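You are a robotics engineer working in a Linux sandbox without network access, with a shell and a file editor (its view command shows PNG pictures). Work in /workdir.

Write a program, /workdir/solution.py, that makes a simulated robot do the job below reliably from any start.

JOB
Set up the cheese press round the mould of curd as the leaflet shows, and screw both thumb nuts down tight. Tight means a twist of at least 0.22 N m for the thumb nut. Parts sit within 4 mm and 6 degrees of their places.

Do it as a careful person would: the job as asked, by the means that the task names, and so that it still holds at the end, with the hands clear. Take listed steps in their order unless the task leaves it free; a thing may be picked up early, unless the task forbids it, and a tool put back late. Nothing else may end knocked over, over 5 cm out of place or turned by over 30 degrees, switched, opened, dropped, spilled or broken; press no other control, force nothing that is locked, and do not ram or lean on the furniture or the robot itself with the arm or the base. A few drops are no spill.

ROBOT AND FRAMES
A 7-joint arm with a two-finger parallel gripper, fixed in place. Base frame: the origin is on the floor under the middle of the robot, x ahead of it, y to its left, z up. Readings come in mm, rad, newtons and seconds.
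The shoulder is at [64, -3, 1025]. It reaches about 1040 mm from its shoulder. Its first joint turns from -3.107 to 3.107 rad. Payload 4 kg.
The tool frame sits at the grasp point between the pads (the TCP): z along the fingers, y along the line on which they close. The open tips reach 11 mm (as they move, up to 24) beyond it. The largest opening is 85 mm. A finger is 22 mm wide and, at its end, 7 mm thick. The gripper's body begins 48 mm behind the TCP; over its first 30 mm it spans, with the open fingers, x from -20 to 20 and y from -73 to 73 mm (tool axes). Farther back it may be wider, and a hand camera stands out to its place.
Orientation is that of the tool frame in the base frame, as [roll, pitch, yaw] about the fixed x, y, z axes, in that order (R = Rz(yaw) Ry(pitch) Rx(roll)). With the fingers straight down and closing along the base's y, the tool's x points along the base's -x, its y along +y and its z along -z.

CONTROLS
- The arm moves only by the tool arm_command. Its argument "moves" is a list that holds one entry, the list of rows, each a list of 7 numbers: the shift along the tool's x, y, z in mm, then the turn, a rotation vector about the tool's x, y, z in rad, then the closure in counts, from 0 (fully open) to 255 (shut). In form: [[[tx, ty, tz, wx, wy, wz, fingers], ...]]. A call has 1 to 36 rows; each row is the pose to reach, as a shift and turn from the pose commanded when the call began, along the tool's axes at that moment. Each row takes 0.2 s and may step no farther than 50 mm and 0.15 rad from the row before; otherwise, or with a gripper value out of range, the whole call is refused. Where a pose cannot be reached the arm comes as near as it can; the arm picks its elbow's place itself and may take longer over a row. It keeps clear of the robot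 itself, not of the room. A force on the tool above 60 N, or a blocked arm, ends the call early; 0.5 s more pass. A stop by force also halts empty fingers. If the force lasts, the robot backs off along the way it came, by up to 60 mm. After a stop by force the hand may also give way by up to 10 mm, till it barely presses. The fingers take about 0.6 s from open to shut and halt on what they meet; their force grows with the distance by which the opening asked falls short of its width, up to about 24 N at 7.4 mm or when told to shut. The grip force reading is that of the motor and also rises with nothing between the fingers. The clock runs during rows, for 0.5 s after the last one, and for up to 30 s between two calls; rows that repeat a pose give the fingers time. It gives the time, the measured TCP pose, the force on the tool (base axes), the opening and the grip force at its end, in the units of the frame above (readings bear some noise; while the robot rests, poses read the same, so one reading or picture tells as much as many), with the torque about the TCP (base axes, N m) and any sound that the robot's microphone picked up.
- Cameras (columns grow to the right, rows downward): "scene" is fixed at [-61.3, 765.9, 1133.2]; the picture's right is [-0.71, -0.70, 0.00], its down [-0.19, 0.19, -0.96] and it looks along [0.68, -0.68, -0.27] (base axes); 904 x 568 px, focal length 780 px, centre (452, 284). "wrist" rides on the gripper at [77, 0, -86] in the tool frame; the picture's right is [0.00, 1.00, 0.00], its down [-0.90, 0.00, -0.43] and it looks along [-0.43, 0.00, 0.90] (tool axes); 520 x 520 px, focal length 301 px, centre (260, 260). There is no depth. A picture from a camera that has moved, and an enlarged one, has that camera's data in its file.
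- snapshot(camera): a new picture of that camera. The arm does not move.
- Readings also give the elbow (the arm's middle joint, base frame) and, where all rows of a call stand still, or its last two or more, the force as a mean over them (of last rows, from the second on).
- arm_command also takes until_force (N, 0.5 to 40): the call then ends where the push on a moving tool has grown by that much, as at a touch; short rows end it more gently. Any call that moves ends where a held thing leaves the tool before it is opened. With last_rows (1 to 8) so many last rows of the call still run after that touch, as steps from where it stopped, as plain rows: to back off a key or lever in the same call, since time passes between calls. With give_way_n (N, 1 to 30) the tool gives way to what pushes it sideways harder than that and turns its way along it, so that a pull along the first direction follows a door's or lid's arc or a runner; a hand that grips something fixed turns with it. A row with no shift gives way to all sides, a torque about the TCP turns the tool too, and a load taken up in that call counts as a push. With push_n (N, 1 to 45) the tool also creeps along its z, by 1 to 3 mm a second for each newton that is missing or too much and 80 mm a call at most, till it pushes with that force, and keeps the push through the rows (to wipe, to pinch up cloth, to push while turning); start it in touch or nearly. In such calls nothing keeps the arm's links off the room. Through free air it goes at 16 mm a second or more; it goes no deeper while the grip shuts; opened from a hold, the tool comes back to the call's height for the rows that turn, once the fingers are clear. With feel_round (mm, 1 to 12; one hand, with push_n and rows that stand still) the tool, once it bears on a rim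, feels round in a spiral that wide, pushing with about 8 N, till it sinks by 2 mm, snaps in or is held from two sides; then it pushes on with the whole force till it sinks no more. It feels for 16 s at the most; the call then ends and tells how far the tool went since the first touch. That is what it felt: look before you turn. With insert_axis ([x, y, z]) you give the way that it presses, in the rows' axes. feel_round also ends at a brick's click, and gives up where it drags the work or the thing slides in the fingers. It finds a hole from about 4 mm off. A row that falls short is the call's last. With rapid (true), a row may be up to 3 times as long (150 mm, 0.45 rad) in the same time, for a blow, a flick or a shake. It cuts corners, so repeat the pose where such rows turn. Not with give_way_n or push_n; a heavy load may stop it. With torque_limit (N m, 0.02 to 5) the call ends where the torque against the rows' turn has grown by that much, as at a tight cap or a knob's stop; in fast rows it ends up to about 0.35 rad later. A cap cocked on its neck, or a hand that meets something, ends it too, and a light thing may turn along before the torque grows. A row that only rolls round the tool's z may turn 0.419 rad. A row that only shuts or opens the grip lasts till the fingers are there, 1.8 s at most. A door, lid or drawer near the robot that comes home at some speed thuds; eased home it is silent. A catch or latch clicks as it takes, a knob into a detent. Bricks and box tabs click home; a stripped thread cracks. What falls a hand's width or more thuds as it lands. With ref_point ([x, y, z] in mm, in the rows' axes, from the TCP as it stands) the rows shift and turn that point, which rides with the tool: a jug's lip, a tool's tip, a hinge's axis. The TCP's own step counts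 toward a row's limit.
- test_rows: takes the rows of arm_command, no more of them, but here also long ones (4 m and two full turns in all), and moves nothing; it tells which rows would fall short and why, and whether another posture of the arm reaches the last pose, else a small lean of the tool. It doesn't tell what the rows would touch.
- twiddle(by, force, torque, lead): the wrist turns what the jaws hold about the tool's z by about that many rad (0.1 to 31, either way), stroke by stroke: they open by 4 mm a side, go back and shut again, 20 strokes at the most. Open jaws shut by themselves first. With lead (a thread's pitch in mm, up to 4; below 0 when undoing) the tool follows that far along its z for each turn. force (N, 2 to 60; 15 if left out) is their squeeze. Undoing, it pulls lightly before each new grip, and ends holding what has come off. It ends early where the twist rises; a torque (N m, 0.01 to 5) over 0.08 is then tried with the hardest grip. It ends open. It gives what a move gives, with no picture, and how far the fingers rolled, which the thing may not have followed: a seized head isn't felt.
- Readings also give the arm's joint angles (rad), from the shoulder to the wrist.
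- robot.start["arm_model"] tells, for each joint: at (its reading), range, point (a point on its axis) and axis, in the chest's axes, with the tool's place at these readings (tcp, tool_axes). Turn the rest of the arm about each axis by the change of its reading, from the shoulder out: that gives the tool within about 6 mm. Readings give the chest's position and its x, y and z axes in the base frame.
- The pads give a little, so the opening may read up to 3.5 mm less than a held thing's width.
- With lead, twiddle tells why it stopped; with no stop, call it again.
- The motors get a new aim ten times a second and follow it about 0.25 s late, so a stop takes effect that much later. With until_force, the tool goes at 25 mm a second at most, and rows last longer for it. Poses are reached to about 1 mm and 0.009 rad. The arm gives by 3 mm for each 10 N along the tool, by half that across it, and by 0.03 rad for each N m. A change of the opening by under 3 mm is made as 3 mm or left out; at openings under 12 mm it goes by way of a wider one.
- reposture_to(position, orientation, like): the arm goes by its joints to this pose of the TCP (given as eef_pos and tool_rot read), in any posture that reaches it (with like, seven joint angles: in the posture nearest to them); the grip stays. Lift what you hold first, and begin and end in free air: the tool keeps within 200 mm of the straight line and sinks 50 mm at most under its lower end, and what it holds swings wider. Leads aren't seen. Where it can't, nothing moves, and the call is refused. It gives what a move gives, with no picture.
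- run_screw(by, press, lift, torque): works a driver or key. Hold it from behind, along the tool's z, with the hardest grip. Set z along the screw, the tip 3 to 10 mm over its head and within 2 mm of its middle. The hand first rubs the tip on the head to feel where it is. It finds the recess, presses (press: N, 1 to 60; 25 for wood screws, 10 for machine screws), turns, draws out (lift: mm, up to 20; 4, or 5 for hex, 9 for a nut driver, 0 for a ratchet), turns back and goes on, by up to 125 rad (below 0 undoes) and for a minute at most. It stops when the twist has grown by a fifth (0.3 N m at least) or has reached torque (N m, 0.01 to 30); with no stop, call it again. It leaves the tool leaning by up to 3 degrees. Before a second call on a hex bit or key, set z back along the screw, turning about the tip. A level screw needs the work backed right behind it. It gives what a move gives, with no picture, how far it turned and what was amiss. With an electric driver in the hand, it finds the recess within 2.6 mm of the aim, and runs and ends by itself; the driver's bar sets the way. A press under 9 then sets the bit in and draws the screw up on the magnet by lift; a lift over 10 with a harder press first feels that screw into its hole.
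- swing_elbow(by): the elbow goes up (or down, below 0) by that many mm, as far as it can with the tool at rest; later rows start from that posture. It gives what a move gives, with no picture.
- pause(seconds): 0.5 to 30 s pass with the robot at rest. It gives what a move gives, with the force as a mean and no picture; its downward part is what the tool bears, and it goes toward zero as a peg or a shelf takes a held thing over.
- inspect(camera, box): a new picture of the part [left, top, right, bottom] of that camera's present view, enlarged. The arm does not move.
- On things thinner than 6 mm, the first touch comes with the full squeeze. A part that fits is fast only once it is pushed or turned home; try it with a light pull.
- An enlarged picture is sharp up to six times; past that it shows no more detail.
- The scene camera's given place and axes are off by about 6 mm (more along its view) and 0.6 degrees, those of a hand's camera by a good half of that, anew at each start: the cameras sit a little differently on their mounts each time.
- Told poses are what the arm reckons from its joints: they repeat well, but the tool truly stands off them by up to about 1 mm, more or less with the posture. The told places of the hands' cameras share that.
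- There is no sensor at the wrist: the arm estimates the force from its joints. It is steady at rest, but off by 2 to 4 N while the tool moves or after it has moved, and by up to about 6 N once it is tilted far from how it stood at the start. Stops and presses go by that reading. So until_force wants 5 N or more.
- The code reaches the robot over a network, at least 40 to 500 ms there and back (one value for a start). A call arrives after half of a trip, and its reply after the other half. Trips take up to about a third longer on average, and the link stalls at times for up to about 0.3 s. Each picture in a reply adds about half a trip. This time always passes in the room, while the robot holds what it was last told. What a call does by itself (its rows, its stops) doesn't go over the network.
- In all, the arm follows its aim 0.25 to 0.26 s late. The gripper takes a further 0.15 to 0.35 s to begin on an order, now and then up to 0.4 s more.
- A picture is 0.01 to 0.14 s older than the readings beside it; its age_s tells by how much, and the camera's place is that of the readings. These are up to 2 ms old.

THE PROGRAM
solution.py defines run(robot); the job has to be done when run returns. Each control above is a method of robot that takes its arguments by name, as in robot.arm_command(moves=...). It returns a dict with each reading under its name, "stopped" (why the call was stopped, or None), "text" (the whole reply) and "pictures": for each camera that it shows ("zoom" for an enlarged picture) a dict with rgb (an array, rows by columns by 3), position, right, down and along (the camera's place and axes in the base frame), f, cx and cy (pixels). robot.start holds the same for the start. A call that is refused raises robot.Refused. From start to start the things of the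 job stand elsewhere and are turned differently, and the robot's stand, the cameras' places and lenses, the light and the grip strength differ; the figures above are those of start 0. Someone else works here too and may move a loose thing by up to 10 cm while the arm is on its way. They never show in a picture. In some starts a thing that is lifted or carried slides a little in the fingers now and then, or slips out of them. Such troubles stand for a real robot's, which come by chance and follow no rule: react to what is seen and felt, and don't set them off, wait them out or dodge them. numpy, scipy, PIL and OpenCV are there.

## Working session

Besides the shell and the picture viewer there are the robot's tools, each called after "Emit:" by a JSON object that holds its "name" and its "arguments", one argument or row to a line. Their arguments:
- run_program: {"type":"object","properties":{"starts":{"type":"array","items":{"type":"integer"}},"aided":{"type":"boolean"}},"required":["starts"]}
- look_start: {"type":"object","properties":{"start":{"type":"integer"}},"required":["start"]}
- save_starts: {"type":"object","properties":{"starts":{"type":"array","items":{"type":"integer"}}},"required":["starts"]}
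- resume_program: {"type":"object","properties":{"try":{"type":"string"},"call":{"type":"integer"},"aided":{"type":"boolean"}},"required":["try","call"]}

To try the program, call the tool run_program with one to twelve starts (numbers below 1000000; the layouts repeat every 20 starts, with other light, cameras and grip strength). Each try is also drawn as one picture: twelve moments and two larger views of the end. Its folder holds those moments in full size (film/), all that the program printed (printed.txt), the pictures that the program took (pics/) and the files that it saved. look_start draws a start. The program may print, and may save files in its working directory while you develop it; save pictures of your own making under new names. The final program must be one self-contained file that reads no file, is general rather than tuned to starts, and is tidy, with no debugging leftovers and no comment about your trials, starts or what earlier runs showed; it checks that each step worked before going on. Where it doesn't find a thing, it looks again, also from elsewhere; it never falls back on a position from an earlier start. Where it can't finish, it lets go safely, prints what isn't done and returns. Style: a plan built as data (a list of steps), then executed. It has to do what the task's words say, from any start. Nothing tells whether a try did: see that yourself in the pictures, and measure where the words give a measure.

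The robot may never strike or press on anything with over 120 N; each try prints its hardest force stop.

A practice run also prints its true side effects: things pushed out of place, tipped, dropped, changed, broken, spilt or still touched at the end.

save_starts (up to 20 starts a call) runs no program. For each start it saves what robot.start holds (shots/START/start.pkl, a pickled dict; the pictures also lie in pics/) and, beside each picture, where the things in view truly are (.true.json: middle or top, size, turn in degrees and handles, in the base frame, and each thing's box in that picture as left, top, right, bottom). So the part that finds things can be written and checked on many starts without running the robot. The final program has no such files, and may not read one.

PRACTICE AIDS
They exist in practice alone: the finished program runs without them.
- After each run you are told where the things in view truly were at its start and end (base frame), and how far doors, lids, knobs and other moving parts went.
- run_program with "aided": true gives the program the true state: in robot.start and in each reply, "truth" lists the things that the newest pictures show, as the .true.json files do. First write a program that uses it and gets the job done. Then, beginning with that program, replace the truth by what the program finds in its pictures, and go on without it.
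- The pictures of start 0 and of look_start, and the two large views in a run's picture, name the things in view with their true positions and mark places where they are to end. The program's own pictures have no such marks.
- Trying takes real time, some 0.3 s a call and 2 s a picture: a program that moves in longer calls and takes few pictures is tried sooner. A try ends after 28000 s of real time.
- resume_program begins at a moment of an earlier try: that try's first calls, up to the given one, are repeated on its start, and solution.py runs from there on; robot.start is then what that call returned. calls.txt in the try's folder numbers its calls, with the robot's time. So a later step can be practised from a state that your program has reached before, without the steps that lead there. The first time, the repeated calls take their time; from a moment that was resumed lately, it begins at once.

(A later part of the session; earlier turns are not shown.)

```bash
cd /workdir; ls dev runs; cat dev/build.sh; cat dev/p1_shapes.py
```

```text
dev:
build.sh
c1.py
core.py
d_log.py
d_survey.py
data.py
lib0.py
lib1.py
m1.py
m2.py
p1_shapes.py
p2_vision.py
p3_arm.py
p4_bench.py
p5_steps.py
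sheet.py
t1.py
t2.py
t3.py
t4.py
t5.py
t6.py
t7.py
vis.py

runs:
002_start1
003_start0
004_start0
005_start0
006_start0
007_start0
008_start0
009_start1
009_start10
009_start11
009_start12
009_start2
009_start3
009_start4
009_start5
009_start6
009_start7
009_start8
009_start9
010_start0
010_start10
010_start11
010_start13
010_start14
010_start15
010_start16
010_start17
010_start18
010_start19
010_start4
010_start7
#!/bin/bash
# usage: build.sh [extra dev modules...]
cd /workdir/dev; cat p[0-9]_*.py "$@" > ../solution.py; python3 -m py_compile ../solution.py && wc -l ../solution.py
"""Sets up the cheese press round the mould of curd and tightens both thumb nuts.

Lengths are in mm, angles in rad, places in the robot's base frame. Parts are found by
fitting models of their shapes to pictures from the wrist camera.
"""
import itertools
from collections import namedtuple
from dataclasses import dataclass

import cv2
import numpy as np
from scipy import ndimage, sparse
from scipy.spatial import cKDTree
from scipy.spatial.transform import Rotation

X, Y, Z = np.eye(3)
TABLE = 740.0                               # height of the table top
WORK_AREA = (290, 930, -420, 660)           # x and y limits of the search for parts
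RODS = (-85.0, 85.0)                        # the rods' places along the base and the bars


class Trouble(Exception):
    """Something did not go as planned."""


# ---------------------------------------------------------------- geometry

def unit(v):
    return v / np.maximum(np.linalg.norm(v, axis=-1, keepdims=True), 1e-9)


def turn(vector):
    return Rotation.from_rotvec(vector).as_matrix()


def wrap(angle, period=2 * np.pi):
    return (angle + period / 2) % period - period / 2


def bearing(v):
    return float(np.arctan2(v[1], v[0]))


def direction(angle):
    return np.array([np.cos(angle), np.sin(angle), 0.0])


def at_height(point, z):
    return np.array([point[0], point[1], z], float)


@dataclass
class Pose:
    p: np.ndarray
    R: np.ndarray

    def __matmul__(self, other):
        return Pose(self.p + self.R @ other.p, self.R @ other.R)

    def inverse(self):
        return Pose(-self.R.T @ self.p, self.R.T)

    def out(self, points):
        return points @ self.R.T + self.p

    def into(self, points):
        return (points - self.p) @ self.R

    def turned(self, R, about):
        return Pose(about + R @ (self.p - about), R @ self.R)

    def shifted(self, by):
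        return Pose(self.p + by, self.R)

    @property
    def tilt(self):
        return float(np.arccos(np.clip(self.R[2, 2], -1, 1)))


HERE = Pose(np.zeros(3), np.eye(3))


class Round(namedtuple("Round", "r low high bevel x", defaults=(0.0, 0.0))):
    """An upright cylinder with bevelled ends. As a hole, its bevel is negative."""

    def distance(self, P):
        side = np.hypot(P[..., 0] - self.x, P[..., 1]) - self.r
        end = np.maximum(self.low - P[..., 2], P[..., 2] - self.high)
        if self.bevel < 0:
            return np.maximum(np.minimum(side, (side - end + self.bevel) * 0.707), end - 0.5)
        inside = np.maximum(np.maximum(side, end), (side + end + self.bevel) * 0.707)
        return np.where((side > 0) & (end > 0), np.maximum(inside, np.hypot(side, end)), inside)

    def edges(self, eye):
        """Points and tangents of the rims, and of the outline as seen from `eye`."""
        b = abs(self.bevel)
        rims = {(self.r - self.bevel, self.high), (self.r, self.high - b), (self.r, self.low + b)}
        a = np.linspace(0, 2 * np.pi, int(np.clip(self.r * 3, 24, 90)), endpoint=False)
        radial = np.c_[np.cos(a), np.sin(a), 0 * a]
        for r, z in sorted(rims):
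            yield r * radial + [self.x, 0, z], np.cross(Z, radial)
        to_eye = eye[:2] - [self.x, 0]
        if self.bevel >= 0 and np.hypot(*to_eye) > 1.1 * self.r:
            z = np.arange(self.low + b + 1, self.high - b, 2.5)[:, None]
            for side in (-1, 1):
                a = bearing(to_eye) + side * np.arccos(self.r / np.hypot(*to_eye))
                yield self.x * X + self.r * direction(a) + z * Z, np.tile(Z, (len(z), 1))


class Box(namedtuple("Box", "low high")):
    """A box between two corners."""

    def distance(self, P):
        d = np.maximum(self.low - P, P - self.high)
        return np.linalg.norm(np.maximum(d, 0), axis=-1) + np.minimum(d.max(-1), 0)

    def edges(self, eye):
        for axis, corner in itertools.product(range(3), self.corners):
            if corner[axis] == self.low[axis]:
                along = np.eye(3)[axis]
                s = np.arange(2, self.high[axis] - self.low[axis] - 1, 4.0)[:, None]
                yield corner + s * along, np.tile(along, (len(s), 1))

    @property
    def corners(self):
        return np.array(list(itertools.product(*zip(self.low, self.high))), float)


class Shape:
    """Solids less holes, and the colours of their skin. The origin is the middle of the foot."""

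    def __init__(self, solids, holes, *colours):
        self.solids, self.holes, self.colours = solids, holes, colours
        self.round = isinstance(solids[0], Round)
        self.half = np.max([(s.r, s.r) if self.round else s.high[:2] for s in solids], 0)
        self.height = max(s.high if self.round else s.high[2] for s in solids)
        self.radius = np.linalg.norm([*self.half[self.round:], self.height / 2])
        self.skin = self.surface()
        points = np.vstack([self.edges(1e4 * Z)[0], self.skin])
        self.hull = points[np.unique(np.round(points / 7), axis=0, return_index=True)[1]]

    def distance(self, P):
        d = np.min([s.distance(P) for s in self.solids], 0)
        return np.max([d] + [-h.distance(P) for h in self.holes], 0)

    def surface(self):
        step = max(1.5, np.sqrt(self.half.prod()) / 14)
        axes = [np.arange(-h - step, h + 2 * step, step) for h in self.half]
        P = np.stack(np.meshgrid(*axes, np.arange(-step, self.height + 2 * step, step)), -1).reshape(-1, 3)
        P = P[abs(self.distance(P)) < step / 2 + 0.01]
        for _ in range(3):
            slope = np.stack([self.distance(P + e) - self.distance(P - e) for e in np.eye(3) * 0.05], -1)
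            P = P - unit(slope) * self.distance(P)[:, None]
        return P[abs(self.distance(P)) < 0.1]

    def edges(self, eye):
        P, T = map(np.vstack, zip(*(e for s in [*self.solids, *self.holes] for e in s.edges(eye))))
        real = abs(self.distance(P)) < 0.3
        return P[real], T[real]


@dataclass(eq=False)
class Thing:
    kind: str
    pose: Pose

    @property
    def shape(self):
        return SHAPES[self.kind]

    def distance(self, P):
        return self.shape.distance(self.pose.into(P))

    @property
    def middle(self):
        return self.pose.out(Z * self.shape.height / 2)


# ---------------------------------------------------------------- the parts and the hand

# Colours as (red - green, green - blue, brightness) on a log scale, relative to the table
# top: first the mean, then the tolerance.
COLOURS = {
    "curd": ((0.08, 0.45, -0.1), (0.1, 0.2, 0.5)),
    "pine": ((0.09, 0.19, 0.1), (0.07, 0.11, 0.5)),
    "walnut": ((0.48, 0.32, -0.95), (0.17, 0.2, 0.6)),
    "beech": ((0.30, 0.48, -0.15), (0.13, 0.22, 0.5)),
    "brass": ((0.37, 0.85, -0.55), (0.2, 0.4, 0.7)),
    "blue": ((-0.46, -0.38, -0.35), (0.25, 0.25, 0.6)),
    "black": ((0.08, 0.0, -1.6), (0.2, 0.25, 0.55)),
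    "white": ((-0.04, -0.05, 0.35), (0.1, 0.15, 0.35)),
    "steel": ((0.08, 0.07, -0.4), (0.1, 0.15, 0.6)),
    "coil": ((0.02, -0.02, -0.25), (0.15, 0.2, 1.2)),
}
SHAPES = {
    "base": Shape([Box((-110, -75, 0), (110, 75, 32))], [Round(61, 26, 32, -0.01)], "pine"),
    "rod": Shape([Round(4, 0, 179, 0.8)], [], "steel"),
    "pan": Shape([Round(60, 0, 18)], [Round(58, 9, 18, -0.01), Round(46.5, 4, 9, -0.01)], "steel"),
    "mould": Shape([Round(45, 0, 72)], [Round(42, 49, 72, -0.01)], "white", "curd"),
    "follower": Shape([Round(40, 0, 8, 0.8), Round(9, 6, 26, 2)], [], "blue"),
    "block": Shape([Round(20, 0, 40, 0.8)], [Round(9.6, 0, 40, -0.8)], "beech"),
    "dark bar": Shape([Box((-105, -17, 0), (105, 17, 18))],
                      [Round(4.8, 0, 18, -0.01, x) for x in RODS] + [Round(9.5, 8, 18, -0.01)], "walnut"),
    "post": Shape([Round(9, 0, 85, 0.8)], [], "white"),
    "seat": Shape([Round(14, 0, 10, 0.8)], [Round(4.8, 0, 10, -0.8)], "brass"),
    "spring": Shape([Round(9.2, 0, 36, 1.2)], [Round(6, 0, 36, -1.2)], "coil"),
    "pale bar": Shape([Box((-105, -17, 0), (105, 17, 16))],
                      [Round(4.8, 0, 16, -0.01, x) for x in RODS] + [Round(10.5, 0, 16, -0.01)], "pine"),
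    "nut": Shape([Round(17.3, 6, 20, 1.5), Round(9, 0, 7)], [Round(4, 0, 20, -0.01)], "black"),
}


def fingertip(opening):
    """How far the fingertips reach beyond the TCP."""
    return float(np.sqrt(57.5 ** 2 - (opening / 2 - 5.5) ** 2) - 33)


def finger_boxes(opening):
    """The fingers and their links, in the tool frame."""
    y, z = opening / 2, fingertip(opening)
    finger = [((-11, y, z - 38), (11, y + 7, z)), ((-9, y + 7, z - 40), (9, y + 14, z - 5)),
              ((-18, y + 1, z - 57), (18, y + 31, z - 38)), ((-20, 9, -90), (20, max(y + 31, 62), z - 55))]
    mirrored = [((a[0], -b[1], a[2]), (b[0], -a[1], b[2])) for a, b in finger]
    return [Box(*b) for b in finger + mirrored] + [Box((-20, -38, -80), (20, 38, -48))]


# The gripper's body, the wrist, its fitting and the camera, in the tool frame.
WRIST_BOXES = [Box((-55, -42, -130), (42, 42, -80)), Box((-46, -46, -340), (46, 46, -130)),
               Box((40, -46, -175), (85, 46, -140)), Box((42, -20, -125), (108, 20, -76))]
```

```bash
cd /workdir; cat dev/p2_vision.py
```

```text
# ---------------------------------------------------------------- seeing

def smooth(image, sigma):
    return cv2.GaussianBlur(image, (0, 0), sigma)


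def edge_field(image, sigma):
    """Edges as vectors at twice their angle, of length near 1 where the edge is clear."""
    image = smooth(image, sigma)
    gx, gy = (cv2.Sobel(image, cv2.CV_32F, *d, scale=sigma / 8) for d in ((1, 0), (0, 1)))
    xx, yy, xy = (np.einsum("ijk,ijk->ij", a, b) for a, b in ((gx, gx), (gy, gy), (gx, gy)))
    return np.dstack([xx - yy, 2 * xy]) / (xx + yy + 0.03 ** 2)[..., None]


def edge_pattern(tangents):
    """What `edge_field` holds at edges that run this way."""
    twice = 2 * np.arctan2(tangents[:, 1], tangents[:, 0])
    return -np.c_[np.cos(twice), np.sin(twice)]


def grid(reach, step, axes=(X, Y)):
    s = np.linspace(-reach, reach, 2 * int(np.ceil(reach / step)) + 1)
    return np.array(list(itertools.product(s, repeat=len(axes)))) @ np.array(axes)


class View:
    """A picture from the wrist camera. `seat` corrects the told place of the camera."""

    def __init__(self, picture, tool, opening, seat):
        self.rgb, self.f = picture["rgb"], picture["f"]
        self.centre = np.array([picture["cx"], picture["cy"]])
        axes = np.array([picture[k] for k in ("right", "down", "along")], float).T
        self.told = Pose(np.array(picture["position"], float), Rotation.from_matrix(axes).as_matrix())
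        self.tool, self.camera = tool, self.told @ seat
        self.log = smooth(np.log(self.rgb.astype(np.float32) + 6), 0.7)
        self.free = np.pad(np.ones(np.subtract(self.rgb.shape[:2], 6), np.float32), 3)
        for box in finger_boxes(opening):
            outline = cv2.convexHull(np.int32(self.project(tool.out(box.corners))))
            cv2.fillConvexPoly(self.free, outline, 0)
        self.fields = {}

    def project(self, P):
        local = self.camera.into(P)
        return local[..., :2] / np.maximum(local[..., 2:], 5) * self.f + self.centre

    def sample(self, image, P):
        uv = (self.project(P) - 0.5).astype(np.float32)
        return cv2.remap(image, uv, None, cv2.INTER_LINEAR, borderMode=cv2.BORDER_REPLICATE)

    def pixel(self, point):
        """The size of a pixel at this point."""
        return max(self.camera.into(point)[2], 5) / self.f

    def sees(self, P, things):
        """Which points are in the picture and hidden neither by the hand nor by these things."""
        seen = self.sample(self.free, P[None])[0] > 0.9
        way = unit(self.camera.p - P)
        for thing in things:
            radius = thing.shape.radius
            depth = ((thing.middle - P) * way).sum(1, keepdims=True)
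            near = seen & (np.linalg.norm(P + way * np.maximum(depth, 0) - thing.middle, axis=1) < radius)
            if near.any():
                first = np.maximum(depth[near] - radius, 0.6)
                steps = first + (depth[near] + radius - first) * np.linspace(0, 1, 36) ** 1.7
                rays = P[near, None] + way[near, None] * steps[..., None]
                seen[near] = (thing.distance(rays) > -0.12).all(1)
        return seen

    def edges_of(self, group, others):
        """The visible edge points of a group of things, and their tangents."""
        edges = [(t.pose, *t.shape.edges(t.pose.into(self.camera.p))) for t in group]
        P = np.vstack([pose.out(P) for pose, P, _ in edges])
        T = np.vstack([T @ pose.R.T for pose, _, T in edges])
        seen = self.sees(P, [*group, *(t for t in others if t not in group)])
        return P[seen], T[seen]

    def edge_match(self, P, T, shifts, blur):
        """How well the picture's edges run along these, for each shift of them."""
        sigma = max(1.4 ** round(np.log(blur / self.pixel(P.mean(0))) / np.log(1.4)), 0.8)
        if sigma not in self.fields:
            self.fields[sigma] = edge_field(self.log, sigma)
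        field = self.sample(self.fields[sigma], P + shifts[:, None])
        return np.einsum("ijk,jk->i", field, edge_pattern(self.project(P + T) - self.project(P)))

    def edge_offsets(self, P, T, across, reach):
        """How far across each edge the picture's edge lies, and its clearness."""
        pixel = self.pixel(P.mean(0))
        reach = max(reach, 1.6 * pixel)
        s = np.linspace(-1.5 * reach, 1.5 * reach, 49)
        line = P[:, None] + s[:, None] * across[:, None]
        profile = sum(self.sample(self.log, line + k * T[:, None]) for k in (-0.5, 0, 0.5)) / 3
        sigma = max(pixel * 0.7, reach / 10, 0.08) / (s[1] - s[0])
        slope = np.linalg.norm(ndimage.gaussian_filter1d(profile, sigma, axis=1, order=1), axis=-1) * sigma
        peaks = (slope == ndimage.maximum_filter1d(slope, 3, axis=1)) & (abs(s) <= reach)
        merit = peaks * np.sqrt(slope) * np.exp(-(s / reach) ** 2)
        best = merit.argmax(1)
        strength = slope[np.arange(len(P)), best] * (merit.max(1) > 0)
        return s[best], strength ** 2 / (strength ** 2 + 0.02 ** 2)

    def best_shift(self, P, T, reach):
        """The shift across the line of sight at which these edges match best."""
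        sight = unit(P.mean(0) - self.camera.p)
        right = unit(np.cross(self.camera.R[:, 1], sight))
        shifts = grid(reach, max(reach / 14, 0.4), (right, np.cross(sight, right)))
        some = slice(None, None, len(P) // 250 + 1)
        match = self.edge_match(P[some], T[some], shifts, max(reach / 14, 0.5))
        return shifts[np.argmax(match * (1 - 0.15 * (shifts ** 2).sum(1) / reach ** 2))]


def likeness(log, colours, white):
    """How like the nearest of some colours these pixels are, from 0 to 1."""
    tones = (log - white) @ np.float32([[1, 0, 0], [-1, 1, 1], [0, -1, 0]])
    offs = [(((tones - mean) / spread) ** 2).sum(-1) for mean, spread in np.float32([COLOURS[c] for c in colours])]
    return np.exp(-np.min(offs, 0) / 2)


def fit(views, group, others, doubt, search, axes=np.eye(3), camera_doubt=(0,) * 6):
    """Moves a rigid group of things till its edges lie on those in the pictures.

    `doubt` is how far its place and turn may be off, along and about `axes`, and `search`
    how far away its outline is looked for. With `camera_doubt` the camera's seat on the
    hand is fitted too, and the views are set by it.
    """
    doubt, moved = np.r_[doubt, camera_doubt], np.zeros(12)
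    reaches = [r for r in (3.0, 2.0, 1.4, 1.0, 0.7, 0.45) if r <= max(search / 2, 1.4)]
    for rounds in ([None], reaches):
        edges = [(view, *view.edges_of(group, others)) for view in views]
        edges = [e for e in edges if len(e[1]) > 8]
        for reach in rounds if edges else []:
            middle = np.mean([t.middle for t in group], 0)
            rows = []
            for view, P, T in edges:
                across, own = unit(np.cross(T, P - view.camera.p)), view.camera.R
                found = (view.edge_offsets(P, T, across, reach) if reach
                         else (across @ view.best_shift(P, T, search), np.ones(len(P))))
                rows.append(np.c_[across @ axes, np.cross(P - middle, across) @ axes, -across @ own,
                                  -np.cross(P - view.camera.p, across) @ own, found[0], found[1]])
            rows = np.vstack(rows)
            A, offset, weight = rows[:, :12] * doubt, rows[:, 12], rows[:, 13]
            step = np.zeros(12)
            for spread in (2.0, 0.8, 0.5, 0.35, 0.25):
                w = weight / (1 + ((offset - A @ step) / max(spread * (reach or search), 0.12)) ** 2) ** 2
                step = np.linalg.solve(A.T * w @ A + np.eye(12), A.T * w @ offset - moved)
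            moved += step
            step = step * doubt
            change = HERE.turned(turn(axes @ step[3:6]), middle).shifted(axes @ step[:3])
            edges = [(view, change.out(P), T @ change.R.T) for view, P, T in edges]
            for thing in group:
                thing.pose = change @ thing.pose
            for view in views:
                view.camera = view.camera @ Pose(step[6:9], turn(step[9:]))


Rating = namedtuple("Rating", "edges colour seen")


def rate(views, thing, others, white):
    """How well the thing's edges and colour agree with the pictures, and how much of it shows."""
    edge, colour, counts = 0.0, 0.0, np.zeros(2)
    skin = thing.pose.out(thing.shape.skin[::len(thing.shape.skin) // 300 + 1])
    for view in views:
        P, T = view.edges_of([thing], others)
        seen = skin[view.sees(skin, [thing, *(t for t in others if t is not thing)])]
        if len(P) and len(seen):
            edge += view.edge_match(P, T, np.zeros((1, 3)), 0.4)[0]
            colour += likeness(view.sample(view.log, seen[None]), thing.shape.colours, white).sum()
            counts += len(P), len(seen)
    return Rating(max(edge, 0) / (counts[0] + 10), colour / (counts[1] + 5), counts[1] / len(skin))


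class Map:
    """Several pictures laid over each other as the table looks from above."""

    STEP = 1.5

    def __init__(self, views, white):
        x0, x1, y0, y1 = WORK_AREA
        x, y = np.meshgrid(np.arange(x0, x1, self.STEP), np.arange(y0, y1, self.STEP))
        self.cells, self.views, self.white = np.dstack([x, y, TABLE + 0 * x]), views, white

    def layers(self, height, colours):
        """Edges and likeness to some colours on a plane at this height over the table."""
        total, count = 0.0, 0.3
        for view in self.views:
            P = self.cells + height * Z
            log, free = view.sample(view.log, P), view.sample(view.free, P)[..., None]
            total = total + free * np.dstack([edge_field(log, 0.9), likeness(log, colours, self.white)])
            count = count + free
        return total / count

    def response(self, layer, P, values):
        reach = int(np.abs(P[:, :2]).max() / self.STEP) + 2
        kernel = np.zeros((2 * reach + 1,) * 2, np.float32)
        column, row = np.int32(np.round(P[:, :2] / self.STEP)).T + reach
        np.add.at(kernel, (row, column), values / len(P))
        return cv2.filter2D(layer, -1, kernel, borderType=cv2.BORDER_CONSTANT)

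    def guesses(self, kind, count):
        """The places where a part of this kind most likely stands."""
        shape = SHAPES[kind]
        P, T = shape.edges(1e4 * Z)
        height = shape.solids[0].high if shape.round else shape.height
        rim = (abs(P[:, 2] - height) < 2.5) & (abs(T[:, 2]) < 0.1)
        skin = shape.skin[shape.distance(shape.skin + Z) > 0.5]
        layers = self.layers(height, shape.colours)
        yaws = [0.0] if shape.round else np.radians(np.arange(0, 180, 3))
        best, best_yaw = np.zeros((2, *self.cells.shape[:2]), np.float32)
        for yaw in yaws:
            R = turn(yaw * Z)
            pattern = edge_pattern(T[rim] @ R.T)
            edges = sum(self.response(layers[..., k], P[rim] @ R.T, pattern[:, k]) for k in (0, 1))
            score = np.maximum(edges, 0) ** 2 * (self.response(layers[..., 2], skin @ R.T, 1.0) + 0.1)
            best_yaw[score > best], best = yaw, np.maximum(score, best)
        rows, columns = np.nonzero(best == ndimage.maximum_filter(best, 15))
        for k in np.argsort(-best[rows, columns])[:count]:
            cell = rows[k], columns[k]
            yield Thing(kind, Pose(self.cells[cell].copy(), turn(best_yaw[cell] * Z)))


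def stereo(a, b, step=2.5):
    """Points on what stands over the table, from two pictures taken side by side."""
    baseline = at_height(b.camera.p - a.camera.p, 0)
    u, v = np.meshgrid(np.arange(-700, 700, step), np.arange(-450, 450, step))
    P = at_height(a.camera.p + baseline / 2, TABLE) + np.dstack([u, v]) @ unit(np.array([baseline, np.cross(Z, baseline)]))
    free = [view.sample(view.free, P) > 0.9 for view in (a, b)]
    matcher = cv2.StereoSGBM_create(-8, 128, 7, 1200, 7000, 1, 31, 12, 200, 2, cv2.STEREO_SGBM_MODE_SGBM_3WAY)
    shifts = matcher.compute(*(view.sample(view.rgb, P) * f[..., None] for view, f in zip((a, b), free))) / 16
    rows, columns = np.nonzero((shifts > 0) & free[0])
    shift, P = shifts[rows, columns], P[rows, columns]
    P = P + (a.camera.p - P) * (shift / (shift + np.linalg.norm(baseline) / step))[:, None]
    return P[free[1][rows, np.maximum(np.int32(columns - shift), 0)] & (P[:, 2] > TABLE + 12)]


def standing(P):
    """The points thinned out, and without patches that float in the air."""
    _, first, count = np.unique(np.round(P / 12), axis=0, return_index=True, return_counts=True)
    P = P[first[count > 3]]
    pairs = cKDTree(P).query_pairs(32, output_type="ndarray")
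    links = sparse.coo_matrix((np.ones(len(pairs)), pairs.T), shape=(len(P),) * 2)
    patch = sparse.csgraph.connected_components(links, directed=False)[1]
    return P[np.isin(patch, patch[P[:, 2] < TABLE + 35]) | (np.bincount(patch)[patch] > 60)]
```

```bash
cd /workdir; cat dev/p3_arm.py dev/p4_bench.py
```

```text
# ---------------------------------------------------------------- the arm

SHOULDER = np.array([60.0, 0.0, 1025.0])
UPPER_ARM, FOREARM, HAND = 420.8, 314.4, 309.5


class Lost(Trouble):
    """The part has left the fingers."""


def attitude(heading, lean=0.0):
    """Fingers down, the camera's side facing `heading`, the fingers leant towards that side."""
    return turn(heading * Z) @ np.diag([1.0, -1.0, -1.0]) @ turn(lean * Y)


def heading_of(tool):
    return bearing(np.cross(Z, tool.R[:, 1]))


def azimuth(point):
    return bearing(point - SHOULDER)


def roll_of(tool):
    """About the angle of the arm's last joint."""
    return wrap(heading_of(tool) - azimuth(tool.p))


def spare_reach(tool):
    """How far this pose lies inside the arm's reach."""
    way = tool.p - HAND * tool.R[:, 2] - SHOULDER
    span = np.linalg.norm(way)
    corner = np.arccos(np.clip((span ** 2 + FOREARM ** 2 - UPPER_ARM ** 2) / (2 * span * FOREARM), -1, 1))
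    rise = np.arcsin(way[2] / span) - corner
    bend = np.arccos((direction(bearing(way)) * np.cos(rise) + Z * np.sin(rise)) @ tool.R[:, 2])
    return min(728 - span, span - 265, (1.98 - bend) * 200)


def within_reach(tool):
    """The pose, drawn in or pushed out as far as the arm needs."""
    outward = direction(azimuth(tool.p))
    way = outward if (tool.p - HAND * tool.R[:, 2] - SHOULDER) @ outward < 300 else -outward
    poses = (tool.shifted(way * s) for s in range(0, 400, 3))
    return next((pose for pose in poses if spare_reach(pose) >= 0), tool)


def line(start, end, step):
    """Poses from `start` to `end`; the hand turns the way round that its last joint allows."""
    sweep = azimuth(end.p) + roll_of(end) - azimuth(start.p) - roll_of(start)
    bend = Rotation.from_matrix((turn(sweep * Z) @ start.R).T @ end.R).as_rotvec()
    rows = max(np.linalg.norm(end.p - start.p) / step, (abs(sweep) + np.linalg.norm(bend)) / 0.13, 1)
    return [Pose(start.p + k * (end.p - start.p), turn(k * sweep * Z) @ start.R @ turn(k * bend))
            for k in np.linspace(0, 1, int(np.ceil(rows)) + 1)[1:]]


def thinned(start, poses, step):
    """As few of the poses as keep the rows within this step."""
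    kept = [start]
    for pose, following in zip(poses, poses[1:]):
        if len(line(kept[-1], following, step)) > 1:
            kept += line(kept[-1], pose, step)
    return kept[1:] + line(kept[-1], poses[-1], step)


class Arm:
    """Moves the tool and the fingers, and takes pictures."""

    def __init__(self, robot):
        self.robot, self.opening, self.camera_seat = robot, 85.0, HERE
        self.held_width = None
        self.take_up(robot.start)
        first = View(robot.start["pictures"]["wrist"], self.tool, self.width, HERE)
        self.mount = self.tool.inverse() @ first.told
        self.focus, self.side = first.f, len(first.rgb)

    def read(self, reply):
        self.reply, self.width = reply, reply["grip_width"]
        R = Rotation.from_euler("xyz", reply["tool_rot"]).as_matrix()
        self.tool = Pose(np.array(reply["eef_pos"], float), R)

    def take_up(self, reply):
        """Goes on from a pose that was not commanded here."""
        self.read(reply)
        self.aim, self.readings = self.tool, 1

    def follow(self, poses, guard=None):
        """Runs through these poses. With a guard, in N, it stops at a touch and then returns True."""
        options = {"until_force": guard} if guard else {}
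        for first in range(0, len(poses), 22):
            stretch = [self.aim, *poses[first:first + 22]]
            steps = [self.aim.inverse() @ pose for pose in stretch[1:]]
            rows = [[*s.p.tolist(), *Rotation.from_matrix(s.R).as_rotvec().tolist(), 3 * (85 - self.opening)]
                    for s in steps]
            reply = self.robot.arm_command(moves=[rows], **options)
            self.read(reply)
            touched = bool(guard) and "as much as was asked" in (reply["stopped"] or "")
            if touched:
                passed = [p for a, b in zip(stretch, stretch[1:]) for p in line(a, b, 0.2)]
                self.aim = min(passed, key=lambda pose: np.linalg.norm(pose.p - self.tool.p))
            elif reply["stopped"]:
                self.take_up(reply)
            else:
                self.settle(stretch[-1])
            if self.held_width and self.width < min(self.held_width / 2, 8):
                self.held_width = None
                raise Lost("the part slipped out of the fingers")
            if touched:
                return True
            if reply["stopped"]:
                raise Trouble("the arm stopped: " + reply["stopped"])
        return False

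    def settle(self, aim):
        """Notes the commanded pose, drawn towards the readings unless the tool is pushed."""
        self.readings += 1
        gain = max(1 / self.readings, 0.2) * (np.linalg.norm(self.reply["wrist_force"]) < 6)
        off = Rotation.from_matrix(aim.R.T @ self.tool.R).as_rotvec()
        self.aim = Pose(aim.p + gain * (self.tool.p - aim.p), aim.R @ turn(gain * off))

    def move(self, goal, step=25.0, guard=None):
        return self.follow(line(self.aim, goal, step), guard)

    def rise(self, by):
        self.follow(line(self.aim, within_reach(self.aim.shifted(by * Z)), 15))

    def unwind(self):
        """Turns the last joint away from its stop."""
        angle = self.reply["joint angles"][6]
        if abs(angle) > 2.2:
            self.follow([self.aim.turned(turn(-np.sign(angle) * 0.13 * k * Z), self.aim.p) for k in range(1, 8)])

    def fingers(self, opening):
        self.opening, self.held_width = float(opening), None
        for _ in range(3):
            before = self.width
            self.follow([self.aim])
            if abs(self.width - opening) < 1.5 or abs(self.width - before) < 0.5:
                break

    def look(self, point=None, radius=None):
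        """The whole picture, or an enlarged one of a ball round this point."""
        if point is None:
            picture = self.robot.snapshot(camera="wrist")["pictures"]["wrist"]
        else:
            x, y, z = (self.tool @ self.mount @ self.camera_seat).into(point)
            half = np.clip(radius * self.focus * np.linalg.norm([x, y, z]) / z ** 2, self.side / 12, self.side / 2)
            middle = np.clip(np.array([x, y]) / z * self.focus + self.side / 2, half, self.side - half)
            box = [*np.int32(middle - half).tolist(), *(np.int32(middle - half) + int(2 * half)).tolist()]
            picture = self.robot.inspect(camera="wrist", box=box)["pictures"]["zoom"]
        return View(picture, self.tool, self.width, self.camera_seat)


# ---------------------------------------------------------------- the table and what is on it

# The loose parts and their numbers, those that are easiest to tell first.
KIT = {"follower": 1, "dark bar": 1, "pale bar": 1, "mould": 1, "pan": 1, "block": 1,
       "nut": 2, "seat": 2, "post": 1, "spring": 2}
# Rows of places from which the table is looked over. Every other time the second set is used.
SURVEYS = [[(370, (-400, -230, -60, 110, 280, 450)), (630, (390, 210, 30, -150, -330))],
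           [(440, (-310, -140, 30, 200, 370, 530)), (690, (290, 120, -50, -220))]]


def doubt_on_table(thing):
    return [9, 9, 0, 0, 0, 0 if thing.shape.round else 0.06]


class Bench:
    """Knows where everything stands, and takes the hand past it."""

    def __init__(self, arm):
        self.arm = arm
        self.press, self.loose = {}, []         # parts that are in place, by name, and the others
        self.held, self.hold = None, None       # the part in the fingers, and its pose in the tool frame
        self.clutter = None                     # points on the things that are no parts
        self.phantoms = []                      # what a closer look showed not to be there
        self.white = None                       # the colour of the table top
        self.surveys = itertools.cycle(SURVEYS)

    @property
    def things(self):
        return [*self.press.values(), *self.loose]

    def rate(self, views, thing):
        return rate(views, thing, self.things + [self.held] * bool(self.held), self.white)

    def fit(self, views, group, doubt, search, axes=np.eye(3)):
        fit(views, group, self.things + [self.held] * bool(self.held), doubt, search, axes)

    def obstacles(self, without=None):
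        """Points on everything but the table, each with the distance to keep from it."""
        hulls = np.vstack([t.pose.out(t.shape.hull) for t in self.things if t is not without])
        clutter = np.empty((0, 3)) if self.clutter is None else self.clutter
        return np.vstack([hulls, clutter]), np.r_[np.zeros(len(hulls)), 0.15 * (clutter[:, 2] - TABLE)]

    def gaps(self, tool, opening, obstacles, load=()):
        """The distance to the obstacles from each piece of the hand and of its load."""
        P, margins = tool.into(obstacles[0]), obstacles[1]
        near = (np.hypot(P[:, 0], P[:, 1]) < 170) & (P[:, 2] < 140)
        P, margins = P[near], margins[near]
        pieces = [*finger_boxes(opening), *WRIST_BOXES, *load]
        return np.array([np.min(piece.distance(P) - margins, initial=40) for piece in pieces])

    def travel(self, goal):
        """Takes the hand to a pose, going over whatever is in the way."""
        start, obstacles, best = self.arm.aim, self.obstacles(), (-np.inf, None)
        load = [Thing(self.held.kind, self.hold)] if self.held else []
        for level in np.arange(0, 360, 30) + max(start.p[2], goal.p[2]):
            stops = [start, *(within_reach(Pose(at_height(t.p, level), t.R)) for t in (start, goal)), goal]
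            legs = [[within_reach(pose) for pose in line(a, b, 12)[:-1]] + [b] for a, b in zip(stops, stops[1:])]
            up, over, down = (min(self.gaps(p, self.arm.width, obstacles, load).min() for p in leg) for leg in legs)
            merit = min(up + 17, over, down + 17, 22)
            if merit > best[0] + 2:
                best = merit, legs
            if merit >= 20 or level > 1130:
                break
        if best[0] < 8:
            raise Trouble("there is no free way for the hand")
        for leg in best[1]:
            if np.abs(np.r_[leg[-1].p - self.arm.aim.p, 50 * (leg[-1].R - self.arm.aim.R).ravel()]).max() > 1:
                self.arm.follow(thinned(self.arm.aim, leg, 28 if self.held else 42))

    def view_from(self, point, heading, lean, distance):
        """Takes the camera to look at this point."""
        R = attitude(heading, lean)
        tool = Pose(point - R @ (self.arm.mount.p + distance * unit(Z - 0.35 * X)), R)
        obstacles = self.obstacles()
        poses = (within_reach(tool.shifted(up * Z)) for up in range(0, 300, 15))
        self.travel(next((p for p in poses if self.gaps(p, self.arm.width, obstacles).min() > 22), tool))

    def survey(self):
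        """Looks over the whole table and notes the parts that are not yet in place."""
        arm, views, pairs = self.arm, [], []
        arm.rise(max(1090 - arm.aim.p[2], 0))
        arm.fingers(85)
        for x, places in next(self.surveys):
            wide = []
            for y in places:
                path = line(arm.aim, Pose(np.array([x, y, 1090.0]), attitude(0, 0.44)), 40)
                arm.follow([within_reach(pose) for pose in path])
                views.append(arm.look(arm.tool.p + [140, 0, -350], 210))
                wide += [arm.look()] if self.clutter is None else []
            pairs += zip(wide, wide[1:])
        self.loose = []
        if self.press:
            self.follow_press(views)
        else:
            self.white = np.median(np.vstack([v.log[::4, ::4].reshape(-1, 3) for v in views]), 0)
            self.find_press(views)
        if pairs:
            for view in itertools.chain(*pairs):
                view.camera = view.told @ arm.camera_seat
            self.clutter = standing(np.vstack([stereo(*pair) for pair in pairs]))
        chart = Map(views, self.white)
        for kind, number in KIT.items():
            number -= sum(t.kind == kind for t in self.press.values())
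            for part in self.candidates(chart, kind) if number else []:
                if number and self.has_room(part):
                    self.loose.append(part)
                    number -= 1
            self.clutter = self.clutter[np.min([t.distance(self.clutter) for t in self.things], 0) > 22]

    def has_room(self, part):
        """Whether a part can stand here: not inside another one, nor under anything else."""
        over = np.empty((0, 3)) if self.clutter is None else self.clutter
        over = over[over[:, 2] > TABLE + part.shape.height + 20]
        return (all(t.distance(part.pose.out(part.shape.hull)).min() > -3 for t in self.things)
                and (np.linalg.norm((over - part.middle)[:, :2], axis=1) < 25).sum() < 6
                and all(t.kind != part.kind or np.linalg.norm(t.middle - part.middle) > 8 for t in self.phantoms))

    def candidates(self, chart, kind):
        """Parts of this kind that the pictures show, the likeliest first."""
        scores = {}
        for guess in itertools.islice(filter(self.has_room, chart.guesses(kind, 40)), 7):
            self.fit(chart.views, [guess], doubt_on_table(guess), 12 if guess.shape.radius > 50 else 5)
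            rating = self.rate(chart.views, guess)
            if rating.edges > (0.3 if kind == "spring" else 0.48) and rating.colour > 0.2:
                scores[guess] = rating.edges * min(rating.colour, 0.35)
        return sorted(scores, key=scores.get, reverse=True)

    def find_press(self, views):
        """Finds the base and its rods, and calibrates the camera on them."""
        base = next(iter(self.candidates(Map(views, self.white), "base")), None)
        if base is None:
            raise Trouble("the base of the press was not found")
        group = [base] + [Thing("rod", base.pose @ HERE.shifted(x * X + 38 * Z)) for x in RODS]
        self.press = dict(zip(("base", "rod 1", "rod 2"), group))
        views = list(views)
        for swing in (-1.6, 0, 1.6):
            self.view_from(base.pose.p + 60 * Z, azimuth(base.pose.p) + swing, 0.1, 380)
            views.append(self.arm.look(base.pose.p + 70 * Z, 170))
        for search in (18, 3):
            fit(views, group, [], [20, 20, 0, 0, 0, 0.05], search, camera_doubt=[4] * 3 + [0.008] * 3)
        self.arm.camera_seat = views[0].told.inverse() @ views[0].camera

    def follow_press(self, views):
        """Follows the press, with all that is on it, in case it has been shifted."""
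        base = self.press["base"]
        before = base.pose
        self.fit(views, [base], doubt_on_table(base), 5)
        if self.rate(views, base).edges < 0.45:
            guesses = list(Map(views, self.white).guesses("base", 5))
            for guess in guesses:
                fit(views, [guess], [], doubt_on_table(guess), 8)
            pose = max([base, *guesses], key=lambda t: rate(views, t, [], self.white).edges).pose
            base.pose = pose if pose.R[:, 0] @ before.R[:, 0] > 0 else pose @ Pose(0 * Z, turn(np.pi * Z))
        for thing in self.press.values():
            if thing is not base:
                thing.pose = base.pose @ before.inverse() @ thing.pose

    def view_press(self):
        """A picture of the press from the front."""
        base = self.press["base"].pose
        ahead = bearing(base.R[:, 1] * np.sign(base.R[:, 1] @ direction(azimuth(base.p))))
        self.view_from(base.p + 130 * Z, ahead, 0.9, 340)
        view = self.arm.look(base.p + 120 * Z, 150)
        self.follow_press([view])
        return view
```

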